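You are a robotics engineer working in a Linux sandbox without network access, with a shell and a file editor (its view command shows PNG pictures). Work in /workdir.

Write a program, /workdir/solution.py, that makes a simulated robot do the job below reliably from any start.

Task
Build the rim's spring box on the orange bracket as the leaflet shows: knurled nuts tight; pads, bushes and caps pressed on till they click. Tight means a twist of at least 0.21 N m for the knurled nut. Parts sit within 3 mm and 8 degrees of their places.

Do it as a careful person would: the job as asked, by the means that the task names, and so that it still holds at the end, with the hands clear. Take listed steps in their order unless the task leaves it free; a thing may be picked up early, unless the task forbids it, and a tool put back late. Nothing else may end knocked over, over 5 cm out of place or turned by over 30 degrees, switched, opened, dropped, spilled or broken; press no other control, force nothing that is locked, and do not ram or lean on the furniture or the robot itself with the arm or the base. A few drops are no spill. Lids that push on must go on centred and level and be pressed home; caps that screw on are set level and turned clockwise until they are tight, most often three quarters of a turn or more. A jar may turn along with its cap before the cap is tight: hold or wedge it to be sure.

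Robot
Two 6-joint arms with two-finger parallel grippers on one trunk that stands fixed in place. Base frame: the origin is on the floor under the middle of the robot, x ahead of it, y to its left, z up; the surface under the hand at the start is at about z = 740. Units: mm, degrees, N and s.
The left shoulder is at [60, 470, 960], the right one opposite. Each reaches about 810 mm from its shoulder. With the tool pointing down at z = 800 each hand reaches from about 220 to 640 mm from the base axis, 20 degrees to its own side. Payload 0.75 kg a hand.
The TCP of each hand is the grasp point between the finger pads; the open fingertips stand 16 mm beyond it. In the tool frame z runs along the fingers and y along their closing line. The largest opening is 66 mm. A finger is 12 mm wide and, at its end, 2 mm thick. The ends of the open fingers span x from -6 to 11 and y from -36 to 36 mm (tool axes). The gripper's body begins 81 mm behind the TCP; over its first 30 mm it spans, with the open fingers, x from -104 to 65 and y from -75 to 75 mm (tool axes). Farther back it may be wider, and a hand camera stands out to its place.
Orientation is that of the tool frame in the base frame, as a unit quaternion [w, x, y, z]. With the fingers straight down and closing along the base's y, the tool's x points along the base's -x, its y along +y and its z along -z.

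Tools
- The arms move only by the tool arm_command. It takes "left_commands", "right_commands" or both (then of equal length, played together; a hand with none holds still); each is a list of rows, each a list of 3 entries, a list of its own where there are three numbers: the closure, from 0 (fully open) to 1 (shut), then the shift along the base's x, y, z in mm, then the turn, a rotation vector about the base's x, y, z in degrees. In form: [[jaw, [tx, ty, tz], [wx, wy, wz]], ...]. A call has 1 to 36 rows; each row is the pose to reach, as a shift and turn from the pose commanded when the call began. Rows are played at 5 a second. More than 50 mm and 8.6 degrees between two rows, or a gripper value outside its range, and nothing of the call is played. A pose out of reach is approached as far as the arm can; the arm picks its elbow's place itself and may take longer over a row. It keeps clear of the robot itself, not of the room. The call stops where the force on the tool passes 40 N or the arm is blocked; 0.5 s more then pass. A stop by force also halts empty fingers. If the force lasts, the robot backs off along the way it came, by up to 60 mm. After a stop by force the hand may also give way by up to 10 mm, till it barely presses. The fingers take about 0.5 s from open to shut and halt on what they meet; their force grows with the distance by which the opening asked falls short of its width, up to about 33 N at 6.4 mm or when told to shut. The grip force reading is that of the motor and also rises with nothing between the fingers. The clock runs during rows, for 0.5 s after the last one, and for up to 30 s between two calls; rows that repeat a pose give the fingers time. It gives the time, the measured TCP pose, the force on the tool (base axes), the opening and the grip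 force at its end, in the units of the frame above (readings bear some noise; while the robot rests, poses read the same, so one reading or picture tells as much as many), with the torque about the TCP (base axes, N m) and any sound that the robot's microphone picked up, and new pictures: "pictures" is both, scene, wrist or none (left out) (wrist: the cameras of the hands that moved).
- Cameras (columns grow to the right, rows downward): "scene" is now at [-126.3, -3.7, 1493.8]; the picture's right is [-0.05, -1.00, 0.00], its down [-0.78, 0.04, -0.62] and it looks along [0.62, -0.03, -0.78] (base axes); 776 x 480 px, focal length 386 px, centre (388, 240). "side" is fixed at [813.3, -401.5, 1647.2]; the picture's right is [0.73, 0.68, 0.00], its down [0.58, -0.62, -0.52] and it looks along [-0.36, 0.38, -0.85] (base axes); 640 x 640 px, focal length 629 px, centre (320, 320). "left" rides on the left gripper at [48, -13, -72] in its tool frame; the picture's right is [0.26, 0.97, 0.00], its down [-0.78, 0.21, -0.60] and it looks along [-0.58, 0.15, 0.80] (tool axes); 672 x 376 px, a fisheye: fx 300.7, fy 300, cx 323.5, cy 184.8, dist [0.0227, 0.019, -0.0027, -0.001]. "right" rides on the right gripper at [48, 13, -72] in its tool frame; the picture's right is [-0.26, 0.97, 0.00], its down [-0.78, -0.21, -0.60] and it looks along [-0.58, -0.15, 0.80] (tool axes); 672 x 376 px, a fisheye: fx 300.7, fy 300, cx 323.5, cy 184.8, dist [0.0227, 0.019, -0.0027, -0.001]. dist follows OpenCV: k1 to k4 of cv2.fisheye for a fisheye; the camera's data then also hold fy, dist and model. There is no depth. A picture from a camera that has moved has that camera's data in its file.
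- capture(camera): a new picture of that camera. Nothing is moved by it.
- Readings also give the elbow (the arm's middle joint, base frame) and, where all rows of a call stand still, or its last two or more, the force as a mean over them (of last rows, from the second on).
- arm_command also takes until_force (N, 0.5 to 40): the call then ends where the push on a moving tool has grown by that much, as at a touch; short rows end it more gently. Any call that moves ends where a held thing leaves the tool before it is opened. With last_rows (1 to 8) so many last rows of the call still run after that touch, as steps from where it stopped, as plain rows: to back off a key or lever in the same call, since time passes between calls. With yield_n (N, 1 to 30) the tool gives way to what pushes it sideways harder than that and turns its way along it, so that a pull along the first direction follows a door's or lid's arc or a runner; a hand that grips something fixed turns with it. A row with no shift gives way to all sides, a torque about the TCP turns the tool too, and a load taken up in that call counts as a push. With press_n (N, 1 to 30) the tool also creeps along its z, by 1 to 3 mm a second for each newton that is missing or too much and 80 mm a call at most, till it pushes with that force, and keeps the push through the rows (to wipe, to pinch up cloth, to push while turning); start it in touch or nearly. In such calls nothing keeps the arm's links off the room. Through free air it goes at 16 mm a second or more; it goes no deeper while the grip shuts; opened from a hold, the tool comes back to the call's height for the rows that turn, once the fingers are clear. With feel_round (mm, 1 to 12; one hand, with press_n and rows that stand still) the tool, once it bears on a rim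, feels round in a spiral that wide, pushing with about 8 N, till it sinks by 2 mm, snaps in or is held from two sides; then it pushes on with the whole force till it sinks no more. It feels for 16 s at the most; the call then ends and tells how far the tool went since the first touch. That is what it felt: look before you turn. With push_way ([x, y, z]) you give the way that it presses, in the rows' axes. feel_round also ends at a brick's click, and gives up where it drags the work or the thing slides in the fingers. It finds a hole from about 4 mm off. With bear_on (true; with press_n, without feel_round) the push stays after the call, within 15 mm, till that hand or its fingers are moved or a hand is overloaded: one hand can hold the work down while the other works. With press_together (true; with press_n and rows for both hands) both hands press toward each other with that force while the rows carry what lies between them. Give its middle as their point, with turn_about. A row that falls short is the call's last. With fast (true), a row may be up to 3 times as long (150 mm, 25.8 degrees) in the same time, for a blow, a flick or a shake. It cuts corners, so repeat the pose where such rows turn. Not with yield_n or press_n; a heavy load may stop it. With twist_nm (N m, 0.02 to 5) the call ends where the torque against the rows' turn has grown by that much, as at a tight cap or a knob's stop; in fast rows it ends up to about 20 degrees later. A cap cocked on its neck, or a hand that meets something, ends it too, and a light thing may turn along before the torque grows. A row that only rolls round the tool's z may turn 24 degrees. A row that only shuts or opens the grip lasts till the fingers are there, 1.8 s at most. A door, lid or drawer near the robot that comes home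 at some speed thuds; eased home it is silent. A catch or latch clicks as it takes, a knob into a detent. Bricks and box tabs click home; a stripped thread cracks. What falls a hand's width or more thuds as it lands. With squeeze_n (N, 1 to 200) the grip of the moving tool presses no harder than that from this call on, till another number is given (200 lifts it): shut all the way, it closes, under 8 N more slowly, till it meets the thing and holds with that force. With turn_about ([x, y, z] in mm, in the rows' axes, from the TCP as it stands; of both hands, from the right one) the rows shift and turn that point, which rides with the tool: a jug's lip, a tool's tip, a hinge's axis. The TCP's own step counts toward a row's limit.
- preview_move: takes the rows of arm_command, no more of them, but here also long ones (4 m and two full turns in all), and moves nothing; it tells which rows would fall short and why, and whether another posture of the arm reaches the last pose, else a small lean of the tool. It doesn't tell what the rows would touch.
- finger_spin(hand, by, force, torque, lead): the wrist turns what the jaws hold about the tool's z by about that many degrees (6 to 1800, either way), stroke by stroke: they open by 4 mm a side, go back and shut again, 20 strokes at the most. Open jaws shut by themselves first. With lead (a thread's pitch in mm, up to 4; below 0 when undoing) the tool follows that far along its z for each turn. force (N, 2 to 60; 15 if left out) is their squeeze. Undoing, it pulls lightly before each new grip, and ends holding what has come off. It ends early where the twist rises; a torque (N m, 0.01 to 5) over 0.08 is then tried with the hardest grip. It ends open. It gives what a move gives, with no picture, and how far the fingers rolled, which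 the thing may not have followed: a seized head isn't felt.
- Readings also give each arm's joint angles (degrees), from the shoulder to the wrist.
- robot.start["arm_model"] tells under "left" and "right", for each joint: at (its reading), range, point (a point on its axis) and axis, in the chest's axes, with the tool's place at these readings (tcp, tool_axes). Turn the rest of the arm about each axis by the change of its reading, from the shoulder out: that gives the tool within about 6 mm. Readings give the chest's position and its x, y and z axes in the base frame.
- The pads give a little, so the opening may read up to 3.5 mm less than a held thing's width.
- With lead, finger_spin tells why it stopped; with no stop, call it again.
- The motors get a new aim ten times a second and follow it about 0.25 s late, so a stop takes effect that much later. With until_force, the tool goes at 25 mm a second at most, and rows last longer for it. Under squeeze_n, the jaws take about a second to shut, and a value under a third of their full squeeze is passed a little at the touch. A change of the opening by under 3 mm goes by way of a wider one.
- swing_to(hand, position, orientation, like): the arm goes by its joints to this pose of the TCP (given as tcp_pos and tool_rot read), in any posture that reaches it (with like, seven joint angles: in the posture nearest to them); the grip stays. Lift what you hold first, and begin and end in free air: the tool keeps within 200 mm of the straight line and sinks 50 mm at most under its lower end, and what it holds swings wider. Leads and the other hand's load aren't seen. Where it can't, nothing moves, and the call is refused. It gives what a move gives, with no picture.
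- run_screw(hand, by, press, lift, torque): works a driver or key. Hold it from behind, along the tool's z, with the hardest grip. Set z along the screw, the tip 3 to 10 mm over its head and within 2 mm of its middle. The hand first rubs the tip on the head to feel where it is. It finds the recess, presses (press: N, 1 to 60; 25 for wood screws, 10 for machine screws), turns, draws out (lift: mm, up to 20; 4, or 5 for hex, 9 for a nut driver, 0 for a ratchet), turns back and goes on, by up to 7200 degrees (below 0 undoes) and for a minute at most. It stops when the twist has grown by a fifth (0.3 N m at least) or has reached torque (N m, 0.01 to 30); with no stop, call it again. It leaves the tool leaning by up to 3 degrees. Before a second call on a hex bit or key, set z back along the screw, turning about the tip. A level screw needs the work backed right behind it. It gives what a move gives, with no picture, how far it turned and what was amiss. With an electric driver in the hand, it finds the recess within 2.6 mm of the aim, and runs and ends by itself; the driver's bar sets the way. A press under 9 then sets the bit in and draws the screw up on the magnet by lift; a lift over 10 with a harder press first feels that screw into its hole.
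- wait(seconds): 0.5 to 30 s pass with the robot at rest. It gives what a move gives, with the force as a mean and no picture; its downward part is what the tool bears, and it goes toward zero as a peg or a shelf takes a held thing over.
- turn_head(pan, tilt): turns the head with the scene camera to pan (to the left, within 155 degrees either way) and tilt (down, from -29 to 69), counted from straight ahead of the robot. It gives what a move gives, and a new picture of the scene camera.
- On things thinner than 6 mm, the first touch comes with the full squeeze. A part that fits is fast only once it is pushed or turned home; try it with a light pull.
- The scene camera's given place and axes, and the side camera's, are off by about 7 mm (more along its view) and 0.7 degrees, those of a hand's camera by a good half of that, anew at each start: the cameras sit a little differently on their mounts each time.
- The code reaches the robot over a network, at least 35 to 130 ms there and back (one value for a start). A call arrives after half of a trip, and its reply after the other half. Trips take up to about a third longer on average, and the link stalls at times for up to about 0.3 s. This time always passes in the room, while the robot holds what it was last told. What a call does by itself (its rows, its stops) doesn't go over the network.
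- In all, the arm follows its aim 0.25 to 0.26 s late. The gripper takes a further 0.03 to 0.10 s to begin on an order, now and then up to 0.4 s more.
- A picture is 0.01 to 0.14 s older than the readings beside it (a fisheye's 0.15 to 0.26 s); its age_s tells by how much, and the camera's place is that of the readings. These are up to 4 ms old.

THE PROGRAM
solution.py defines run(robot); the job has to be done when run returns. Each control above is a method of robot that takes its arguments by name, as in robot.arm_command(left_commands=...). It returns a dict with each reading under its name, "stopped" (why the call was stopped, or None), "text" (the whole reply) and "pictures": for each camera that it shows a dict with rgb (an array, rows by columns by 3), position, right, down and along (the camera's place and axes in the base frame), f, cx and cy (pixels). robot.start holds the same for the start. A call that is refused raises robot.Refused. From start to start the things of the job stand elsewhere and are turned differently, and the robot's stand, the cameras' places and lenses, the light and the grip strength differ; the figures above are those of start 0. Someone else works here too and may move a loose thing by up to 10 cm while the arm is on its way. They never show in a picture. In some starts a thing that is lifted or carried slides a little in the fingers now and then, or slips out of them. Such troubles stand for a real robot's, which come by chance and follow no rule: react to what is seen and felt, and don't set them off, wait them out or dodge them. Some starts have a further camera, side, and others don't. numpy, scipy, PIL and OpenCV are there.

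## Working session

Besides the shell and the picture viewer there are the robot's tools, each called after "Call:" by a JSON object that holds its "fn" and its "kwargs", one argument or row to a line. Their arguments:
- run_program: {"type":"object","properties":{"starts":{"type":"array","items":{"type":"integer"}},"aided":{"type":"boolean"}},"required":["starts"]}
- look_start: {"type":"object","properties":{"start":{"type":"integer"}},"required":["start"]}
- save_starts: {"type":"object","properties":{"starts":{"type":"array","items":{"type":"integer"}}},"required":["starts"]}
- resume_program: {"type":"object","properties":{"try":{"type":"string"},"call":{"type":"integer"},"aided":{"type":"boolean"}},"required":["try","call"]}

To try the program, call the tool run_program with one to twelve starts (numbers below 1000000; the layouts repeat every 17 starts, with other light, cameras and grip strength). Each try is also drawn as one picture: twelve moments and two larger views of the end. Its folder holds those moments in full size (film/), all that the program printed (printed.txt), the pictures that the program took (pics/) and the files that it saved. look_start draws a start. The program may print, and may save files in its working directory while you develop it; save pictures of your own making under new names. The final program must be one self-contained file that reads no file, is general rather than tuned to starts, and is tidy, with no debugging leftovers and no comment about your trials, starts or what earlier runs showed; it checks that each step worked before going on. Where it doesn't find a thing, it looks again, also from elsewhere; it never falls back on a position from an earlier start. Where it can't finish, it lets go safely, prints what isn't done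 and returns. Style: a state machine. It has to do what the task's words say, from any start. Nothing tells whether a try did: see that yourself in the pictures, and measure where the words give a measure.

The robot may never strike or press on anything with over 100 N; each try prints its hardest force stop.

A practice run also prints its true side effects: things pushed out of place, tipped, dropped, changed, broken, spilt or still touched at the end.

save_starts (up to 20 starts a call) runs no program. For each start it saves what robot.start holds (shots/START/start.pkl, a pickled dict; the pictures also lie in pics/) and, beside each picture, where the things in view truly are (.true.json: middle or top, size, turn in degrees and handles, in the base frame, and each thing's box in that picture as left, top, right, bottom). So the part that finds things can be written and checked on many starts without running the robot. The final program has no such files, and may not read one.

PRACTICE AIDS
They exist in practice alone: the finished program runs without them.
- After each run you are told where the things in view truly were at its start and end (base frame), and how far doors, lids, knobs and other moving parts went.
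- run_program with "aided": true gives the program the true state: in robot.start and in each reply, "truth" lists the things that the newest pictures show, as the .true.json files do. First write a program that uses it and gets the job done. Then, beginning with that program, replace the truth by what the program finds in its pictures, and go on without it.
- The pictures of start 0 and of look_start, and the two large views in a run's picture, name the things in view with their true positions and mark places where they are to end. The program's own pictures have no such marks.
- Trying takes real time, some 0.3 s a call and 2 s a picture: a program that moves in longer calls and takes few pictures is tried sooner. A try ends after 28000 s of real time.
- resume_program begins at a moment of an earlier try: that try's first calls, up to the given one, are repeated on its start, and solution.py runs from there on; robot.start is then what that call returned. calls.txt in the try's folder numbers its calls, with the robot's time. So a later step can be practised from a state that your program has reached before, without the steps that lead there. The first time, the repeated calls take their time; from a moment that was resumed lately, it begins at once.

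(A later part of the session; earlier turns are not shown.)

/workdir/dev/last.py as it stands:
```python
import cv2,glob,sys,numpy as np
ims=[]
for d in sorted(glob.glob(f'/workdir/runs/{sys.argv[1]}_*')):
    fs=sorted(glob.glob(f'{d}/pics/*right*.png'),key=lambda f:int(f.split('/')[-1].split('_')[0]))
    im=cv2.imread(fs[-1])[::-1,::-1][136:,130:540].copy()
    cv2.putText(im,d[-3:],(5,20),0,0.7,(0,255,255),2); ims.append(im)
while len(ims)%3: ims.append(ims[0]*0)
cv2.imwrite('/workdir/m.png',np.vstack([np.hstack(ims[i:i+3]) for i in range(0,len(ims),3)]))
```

Call:
{"fn": "run_program", "kwargs": {
  "starts": [232,233,226,224],
  "aided": true
}}

```text
start 232: the program ran to its end; ended at 53 s after 30 calls; force stops 0; side effects: sb spring0 is still touched; picture: runs/056_start232/film.png
truly, at the start (base frame, mm): rim bracket middle [541.0, 26.0, 794.0], turned -115.0 degrees; rocker plate middle [669.0, 242.0, 754.0], turned -101.0 degrees; hinge pin middle [677.0, -262.0, 770.0], turned -4.0 degrees; spring cup middle [443.0, 305.0, 757.0], turned -80.0 degrees; coil spring middle [493.0, -182.0, 774.0], turned -57.0 degrees; spring keeper middle [548.0, -266.0, 758.0], turned -57.0 degrees; keeper washer middle [449.0, -211.0, 761.0], turned -57.0 degrees; spring cup middle [452.0, 256.0, 757.0], turned -80.0 degrees; coil spring middle [521.0, -224.0, 774.0], turned 13.0 degrees; spring keeper middle [575.0, -308.0, 758.0], turned -57.0 degrees; keeper washer middle [476.0, -253.0, 761.0], turned -57.0 degrees; pin cap middle [686.0, -143.0, 770.0], turned -4.0 degrees; bump pad middle [383.0, 345.0, 760.0], turned -80.0 degrees; mounting bush middle [401.0, 247.0, 759.0], turned -80.0 degrees; knurled nut middle [504.0,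 -295.0, 758.0], turned -57.0 degrees; thread cap middle [433.0, -282.0, 759.0], turned -57.0 degrees
truly, at the end (base frame, mm): rim bracket middle [541.0, 26.0, 794.0], turned -115.0 degrees; rocker plate middle [669.0, 242.0, 754.0], turned -101.0 degrees; hinge pin middle [677.0, -262.0, 770.0], turned -4.0 degrees; spring cup middle [443.0, 305.0, 757.0], turned -80.0 degrees; coil spring middle [493.0, -184.0, 786.0], turned -57.0 degrees; spring keeper middle [548.0, -266.0, 758.0], turned -57.0 degrees; keeper washer middle [449.0, -211.0, 761.0], turned -57.0 degrees; spring cup middle [452.0, 256.0, 757.0], turned -80.0 degrees; coil spring middle [521.0, -224.0, 774.0], turned 13.0 degrees; spring keeper middle [575.0, -308.0, 758.0], turned -57.0 degrees; keeper washer middle [476.0, -253.0, 761.0], turned -57.0 degrees; pin cap middle [686.0, -143.0, 770.0], turned -4.0 degrees; bump pad middle [383.0, 345.0, 760.0], turned -80.0 degrees; mounting bush middle [401.0, 247.0, 759.0], turned -80.0 degrees; knurled nut middle [504.0, -295.0, 758.0], turned -57.0 degrees; thread cap middle [433.0, -282.0, 759.0], turned -57.0 degrees
dropped None 32.0
State.NEXT right tray [54.3 75.1 12.1]
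State.FIT True

start 233: the program ran to its end; ended at 61 s after 33 calls; force stops 0; side effects: sb spring0 is still touched; picture: runs/056_start233/film.png
truly, at the start (base frame, mm): rim bracket middle [533.0, 8.0, 794.0], turned -94.0 degrees; rocker plate middle [649.0, 204.0, 754.0], turned -98.0 degrees; hinge pin middle [696.0, -285.0, 770.0], turned -3.0 degrees; spring cup middle [510.0, 272.0, 757.0], turned -92.0 degrees; coil spring middle [514.0, -142.0, 774.0], turned -85.0 degrees; spring keeper middle [524.0, -242.0, 758.0], turned -85.0 degrees; keeper washer middle [461.0, -147.0, 761.0], turned -85.0 degrees; spring cup middle [508.0, 222.0, 757.0], turned -92.0 degrees; coil spring middle [519.0, -192.0, 774.0], turned -15.0 degrees; spring keeper middle [528.0, -291.0, 758.0], turned -85.0 degrees; keeper washer middle [466.0, -197.0, 761.0], turned -85.0 degrees; pin cap middle [702.0, -165.0, 770.0], turned -3.0 degrees; bump pad middle [459.0, 324.0, 760.0], turned -92.0 degrees; mounting bush middle [456.0, 224.0, 759.0], turned -92.0 degrees; knurled nut middle [471.0, -247.0, 758.0], turned -85.0 degrees; thread cap middle [414.0, -202.0, 759.0], turned -85.0 degrees
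truly, at the end (base frame, mm): rim bracket middle [533.0, 8.0, 794.0], turned -94.0 degrees; rocker plate middle [649.0, 204.0, 754.0], turned -98.0 degrees; hinge pin middle [696.0, -285.0, 770.0], turned -3.0 degrees; spring cup middle [510.0, 272.0, 757.0], turned -92.0 degrees; coil spring middle [513.0, -144.0, 785.0], turned -85.0 degrees; spring keeper middle [524.0, -242.0, 758.0], turned -85.0 degrees; keeper washer middle [461.0, -147.0, 761.0], turned -85.0 degrees; spring cup middle [508.0, 222.0, 757.0], turned -92.0 degrees; coil spring middle [519.0, -192.0, 774.0], turned -15.0 degrees; spring keeper middle [528.0, -291.0, 758.0], turned -85.0 degrees; keeper washer middle [466.0, -197.0, 761.0], turned -85.0 degrees; pin cap middle [702.0, -165.0, 770.0], turned -3.0 degrees; bump pad middle [459.0, 324.0, 760.0], turned -92.0 degrees; mounting bush middle [456.0, 224.0, 759.0], turned -92.0 degrees; knurled nut middle [471.0, -247.0, 758.0], turned -85.0 degrees; thread cap middle [414.0, -202.0, 759.0], turned -85.0 degrees
dropped None 35.3
State.NEXT right tray [52.  73.3 12. ]
State.FIT True

start 226: the program crashed; ended at 20 s after 10 calls; force stops 0; side effects: none; picture: runs/056_start226/film.png
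truly, at the start (base frame, mm): rim bracket middle [567.0, 8.0, 794.0], turned -95.0 degrees; rocker plate middle [653.0, 211.0, 754.0], turned -95.0 degrees; hinge pin middle [699.0, -232.0, 770.0], turned 3.0 degrees; spring cup middle [504.0, 279.0, 757.0], turned -106.0 degrees; coil spring middle [589.0, -201.0, 774.0], turned -111.0 degrees; spring keeper middle [554.0, -295.0, 758.0], turned -111.0 degrees; keeper washer middle [540.0, -182.0, 761.0], turned -111.0 degrees; spring cup middle [491.0, 231.0, 757.0], turned -106.0 degrees; coil spring middle [572.0, -248.0, 774.0], turned -41.0 degrees; spring keeper middle [537.0, -342.0, 758.0], turned -111.0 degrees; keeper washer middle [522.0, -229.0, 761.0], turned -111.0 degrees; pin cap middle [692.0, -112.0, 770.0], turned 3.0 degrees; bump pad middle [468.0, 341.0, 760.0], turned -106.0 degrees; mounting bush middle [441.0, 245.0, 759.0], turned -106.0 degrees; knurled nut middle [505.0, -276.0, 758.0], turned -111.0 degrees; thread cap middle [473.0, -211.0, 759.0], turned -111.0 degrees
truly, at the end (base frame, mm): rim bracket middle [567.0, 8.0, 794.0], turned -95.0 degrees; rocker plate middle [653.0, 211.0, 754.0], turned -95.0 degrees; hinge pin middle [699.0, -232.0, 770.0], turned 3.0 degrees; spring cup middle [504.0, 279.0, 757.0], turned -106.0 degrees; coil spring middle [589.0, -201.0, 774.0], turned -111.0 degrees; spring keeper middle [554.0, -295.0, 758.0], turned -111.0 degrees; keeper washer middle [540.0, -182.0, 761.0], turned -111.0 degrees; spring cup middle [491.0, 231.0, 757.0], turned -106.0 degrees; coil spring middle [572.0, -248.0, 774.0], turned -41.0 degrees; spring keeper middle [537.0, -342.0, 758.0], turned -111.0 degrees; keeper washer middle [522.0, -229.0, 761.0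], turned -111.0 degrees; pin cap middle [692.0, -112.0, 770.0], turned 3.0 degrees; bump pad middle [468.0, 341.0, 760.0], turned -106.0 degrees; mounting bush middle [441.0, 245.0, 759.0], turned -106.0 degrees; knurled nut middle [505.0, -276.0, 758.0], turned -111.0 degrees; thread cap middle [473.0, -211.0, 759.0], turned -111.0 degrees
Traceback (most recent call last):
  File "solution.py", line 9, in run
    a.hand.jaws(45); a.hand.rise(45); a.give_up_load(a.hand)
                                      ~~~~~~~~~~~~~~^^^^^^^^
  File "/workdir/src/i_machine.py", line 225, in give_up_load
    if part.name == 'washer' and not self.now.laid:
       ^^^^^^^^^
AttributeError: 'NoneType' object has no attribute 'name'

start 224: the program crashed; ended at 19 s after 10 calls; force stops 0; side effects: none; picture: runs/056_start224/film.png
truly, at the start (base frame, mm): rim bracket middle [578.0, 8.0, 794.0], turned -91.0 degrees; rocker plate middle [659.0, 203.0, 754.0], turned -107.0 degrees; hinge pin middle [609.0, -300.0, 770.0], turned 17.0 degrees; spring cup middle [470.0, 271.0, 757.0], turned -63.0 degrees; coil spring middle [427.0, -147.0, 774.0], turned -70.0 degrees; spring keeper middle [460.0, -241.0, 758.0], turned -70.0 degrees; keeper washer middle [377.0, -165.0, 761.0], turned -70.0 degrees; spring cup middle [492.0, 226.0, 757.0], turned -63.0 degrees; coil spring middle [443.0, -194.0, 774.0], turned 0.0 degrees; spring keeper middle [477.0, -289.0, 758.0], turned -70.0 degrees; keeper washer middle [394.0, -212.0, 761.0], turned -70.0 degrees; pin cap middle [573.0, -186.0, 770.0], turned 17.0 degrees; bump pad middle [401.0, 292.0, 760.0], turned -63.0 degrees; mounting bush middle [446.0, 203.0, 759.0], turned -63.0 degrees; knurled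 nut middle [410.0, -259.0, 758.0], turned -70.0 degrees; thread cap middle [345.0, -230.0, 759.0], turned -70.0 degrees
truly, at the end (base frame, mm): rim bracket middle [578.0, 8.0, 794.0], turned -91.0 degrees; rocker plate middle [659.0, 203.0, 754.0], turned -107.0 degrees; hinge pin middle [609.0, -300.0, 770.0], turned 17.0 degrees; spring cup middle [470.0, 271.0, 757.0], turned -63.0 degrees; coil spring middle [427.0, -147.0, 774.0], turned -70.0 degrees; spring keeper middle [460.0, -241.0, 758.0], turned -70.0 degrees; keeper washer middle [377.0, -165.0, 761.0], turned -70.0 degrees; spring cup middle [492.0, 226.0, 757.0], turned -63.0 degrees; coil spring middle [443.0, -194.0, 774.0], turned 0.0 degrees; spring keeper middle [477.0, -289.0, 758.0], turned -70.0 degrees; keeper washer middle [394.0, -212.0, 761.0], turned -70.0 degrees; pin cap middle [573.0, -186.0, 770.0], turned 17.0 degrees; bump pad middle [401.0, 292.0, 760.0], turned -63.0 degrees; mounting bush middle [446.0, 203.0, 759.0], turned -63.0 degrees; knurled nut middle [410.0, -259.0, 758.0], turned -70.0 degrees; thread cap middle [345.0, -230.0, 759.0], turned -70.0 degrees
Traceback (most recent call last):
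  File "solution.py", line 9, in run
    a.hand.jaws(45); a.hand.rise(45); a.give_up_load(a.hand)
                                      ~~~~~~~~~~~~~~^^^^^^^^
  File "/workdir/src/i_machine.py", line 225, in give_up_load
    if part.name == 'washer' and not self.now.laid:
       ^^^^^^^^^
AttributeError: 'NoneType' object has no attribute 'name'
```

```bash
cd /workdir && cp solution_056.py solution.py && python3 -c "import solution; print(solution.run)"
```

```text
<function run at 0x7fc53ca79c60>
```

Call:
{"fn": "run_program", "kwargs": {
  "starts": [242,243,244]
}}

```text
start 242: the program ran to its end; ended at 1972 s after 1144 calls; force stops 0; side effects: none; picture: runs/057_start242/film.png
truly, at the start (base frame, mm): rim bracket middle [609.0, 28.0, 794.0], turned -85.0 degrees; rocker plate middle [659.0, 228.0, 754.0], turned -76.0 degrees; hinge pin middle [676.0, -246.0, 770.0], turned -12.0 degrees; spring cup middle [479.0, 324.0, 757.0], turned -69.0 degrees; coil spring middle [521.0, -153.0, 774.0], turned -64.0 degrees; spring keeper middle [565.0, -243.0, 758.0], turned -64.0 degrees; keeper washer middle [473.0, -176.0, 761.0], turned -64.0 degrees; spring cup middle [497.0, 278.0, 757.0], turned -69.0 degrees; coil spring middle [543.0, -198.0, 774.0], turned 6.0 degrees; spring keeper middle [586.0, -288.0, 758.0], turned -64.0 degrees; keeper washer middle [495.0, -221.0, 761.0], turned -64.0 degrees; pin cap middle [700.0, -128.0, 770.0], turned -12.0 degrees; bump pad middle [413.0, 352.0, 760.0], turned -69.0 degrees; mounting bush middle [448.0, 259.0, 759.0], turned -69.0 degrees; knurled nut middle [517.0, -266.0, 758.0], turned -64.0 degrees; thread cap middle [448.0, -244.0, 759.0], turned -64.0 degrees
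truly, at the end (base frame, mm): rim bracket middle [309.0, -5.0, 794.0], turned -87.0 degrees; rocker plate middle [314.0, -5.0, 775.0], turned -87.0 degrees; hinge pin middle [259.0, -6.0, 771.0], turned 3.0 degrees; spring cup middle [332.0, -32.0, 770.0], turned -92.0 degrees; coil spring middle [330.0, 24.0, 790.0], turned -73.0 degrees; spring keeper middle [330.0, 24.0, 814.0], turned -26.0 degrees; keeper washer middle [330.0, 24.0, 822.0], turned -116.0 degrees; spring cup middle [329.0, 24.0, 770.0], turned -10.0 degrees; coil spring middle [332.0, -32.0, 790.0], turned 35.0 degrees; spring keeper middle [332.0, -32.0, 814.0], turned -21.0 degrees; keeper washer middle [332.0, -32.0, 822.0], turned -103.0 degrees; pin cap middle [256.0, 59.0, 771.0], turned -177.0 degrees; bump pad middle [369.0, -32.0, 753.0], turned 135.0 degrees; mounting bush middle [358.0, -77.0, 748.0], turned -84.0 degrees; knurled nut middle [330.0, 24.0, 829.0], turned -97.0 degrees; thread cap middle [330.0, 24.0, 846.0], turned -41.0 degrees
Setback in FETCH: the bush is not where it was
Setback in FIX: the thread cap does not click

start 243: the program ran to its end; ended at 1686 s after 1019 calls; force stops 0; side effects: none; picture: runs/057_start243/film.png
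truly, at the start (base frame, mm): rim bracket middle [567.0, 8.0, 794.0], turned -95.0 degrees; rocker plate middle [653.0, 211.0, 754.0], turned -95.0 degrees; hinge pin middle [699.0, -232.0, 770.0], turned 3.0 degrees; spring cup middle [504.0, 279.0, 757.0], turned -106.0 degrees; coil spring middle [589.0, -201.0, 774.0], turned -111.0 degrees; spring keeper middle [554.0, -295.0, 758.0], turned -111.0 degrees; keeper washer middle [540.0, -182.0, 761.0], turned -111.0 degrees; spring cup middle [491.0, 231.0, 757.0], turned -106.0 degrees; coil spring middle [572.0, -248.0, 774.0], turned -41.0 degrees; spring keeper middle [537.0, -342.0, 758.0], turned -111.0 degrees; keeper washer middle [522.0, -229.0, 761.0], turned -111.0 degrees; pin cap middle [692.0, -112.0, 770.0], turned 3.0 degrees; bump pad middle [468.0, 341.0, 760.0], turned -106.0 degrees; mounting bush middle [441.0, 245.0, 759.0], turned -106.0 degrees; knurled nut middle [505.0, -276.0, 758.0], turned -111.0 degrees; thread cap middle [473.0, -211.0, 759.0], turned -111.0 degrees
truly, at the end (base frame, mm): rim bracket middle [309.0, -16.0, 794.0], turned -91.0 degrees; rocker plate middle [314.0, -15.0, 775.0], turned -92.0 degrees; hinge pin middle [259.0, -13.0, 771.0], turned -2.0 degrees; spring cup middle [330.0, -44.0, 770.0], turned -118.0 degrees; coil spring middle [331.0, 12.0, 790.0], turned -86.0 degrees; spring keeper middle [332.0, 12.0, 814.0], turned -81.0 degrees; keeper washer middle [332.0, 12.0, 822.0], turned -126.0 degrees; spring cup middle [331.0, 12.0, 770.0], turned -14.0 degrees; coil spring middle [329.0, -44.0, 790.0], turned -15.0 degrees; spring keeper middle [330.0, -43.0, 814.0], turned -74.0 degrees; keeper washer middle [331.0, -43.0, 822.0], turned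 -127.0 degrees; pin cap middle [261.0, 52.0, 771.0], turned -2.0 degrees; bump pad middle [367.0, -47.0, 753.0], turned 94.0 degrees; mounting bush middle [353.0, -91.0, 748.0], turned -126.0 degrees; knurled nut middle [332.0, 12.0, 829.0], turned -100.0 degrees; thread cap middle [332.0, 12.0, 846.0], turned -82.0 degrees
Setback in FIX: the keeper sticks

start 244: the program ran to its end; ended at 1856 s after 1094 calls; force stops 0; side effects: none; picture: runs/057_start244/film.png
truly, at the start (base frame, mm): rim bracket middle [529.0, 13.0, 794.0], turned -88.0 degrees; rocker plate middle [666.0, 244.0, 754.0], turned -78.0 degrees; hinge pin middle [688.0, -220.0, 770.0], turned -1.0 degrees; spring cup middle [501.0, 324.0, 757.0], turned -99.0 degrees; coil spring middle [580.0, -182.0, 774.0], turned -96.0 degrees; spring keeper middle [571.0, -281.0, 758.0], turned -96.0 degrees; keeper washer middle [527.0, -177.0, 761.0], turned -96.0 degrees; spring cup middle [493.0, 274.0, 757.0], turned -99.0 degrees; coil spring middle [575.0, -232.0, 774.0], turned -26.0 degrees; spring keeper middle [566.0, -331.0, 758.0], turned -96.0 degrees; keeper washer middle [523.0, -227.0, 761.0], turned -96.0 degrees; pin cap middle [689.0, -100.0, 770.0], turned -1.0 degrees; bump pad middle [458.0, 381.0, 760.0], turned -99.0 degrees; mounting bush middle [442.0, 282.0, 759.0], turned -99.0 degrees; knurled nut middle [518.0, -276.0, 758.0], turned -96.0 degrees; thread cap middle [471.0, -222.0, 759.0], turned -96.0 degrees
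truly, at the end (base frame, mm): rim bracket middle [328.0, -21.0, 794.0], turned -91.0 degrees; rocker plate middle [333.0, -20.0, 775.0], turned -91.0 degrees; hinge pin middle [277.0, -18.0, 771.0], turned -1.0 degrees; spring cup middle [350.0, -49.0, 770.0], turned -84.0 degrees; coil spring middle [350.0, 7.0, 790.0], turned -80.0 degrees; spring keeper middle [350.0, 8.0, 814.0], turned -70.0 degrees; keeper washer middle [350.0, 7.0, 822.0], turned -125.0 degrees; spring cup middle [350.0, 7.0, 770.0], turned -15.0 degrees; coil spring middle [349.0, -49.0, 790.0], turned 5.0 degrees; spring keeper middle [349.0, -48.0, 814.0], turned -55.0 degrees; keeper washer middle [349.0, -49.0, 822.0], turned -131.0 degrees; pin cap middle [279.0, 46.0, 771.0], turned 179.0 degrees; bump pad middle [386.0, -52.0, 753.0], turned 84.0 degrees; mounting bush middle [372.0, -95.0, 748.0], turned -130.0 degrees; knurled nut middle [350.0, 7.0, 829.0], turned -161.0 degrees; thread cap middle [350.0, 7.0, 846.0], turned -69.0 degrees
Setback in FETCH: the bush is not where it was
Setback in FIT: the pin cap has left the fingers
Setback in RECOVER: the left arm was stopped in row 1 (left hand): the held thing left the tool; the commanded pose is now the measured one
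```

```bash
cd /workdir; cmp solution.py solution_056.py && echo final=056; python3 dev/last.py 057; cat runs/057_*/printed.txt
```

```text
final=056
Setback in FETCH: the bush is not where it was
Setback in FIX: the thread cap does not click
Setback in FIX: the keeper sticks
Setback in FETCH: the bush is not where it was
Setback in FIT: the pin cap has left the fingers
Setback in RECOVER: the left arm was stopped in row 1 (left hand): the held thing left the tool; the commanded pose is now the measured one
```

View /workdir/m.png

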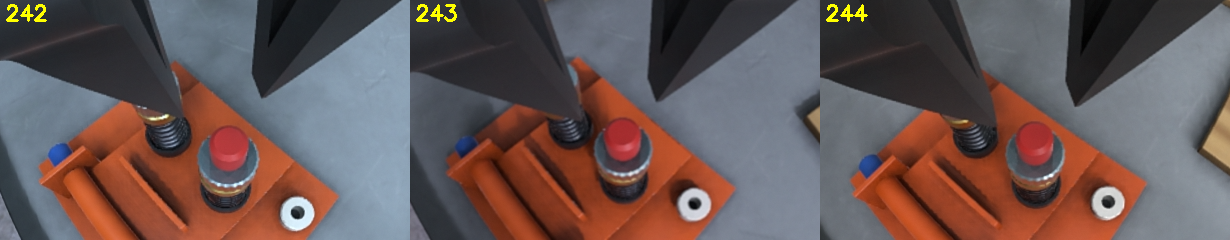

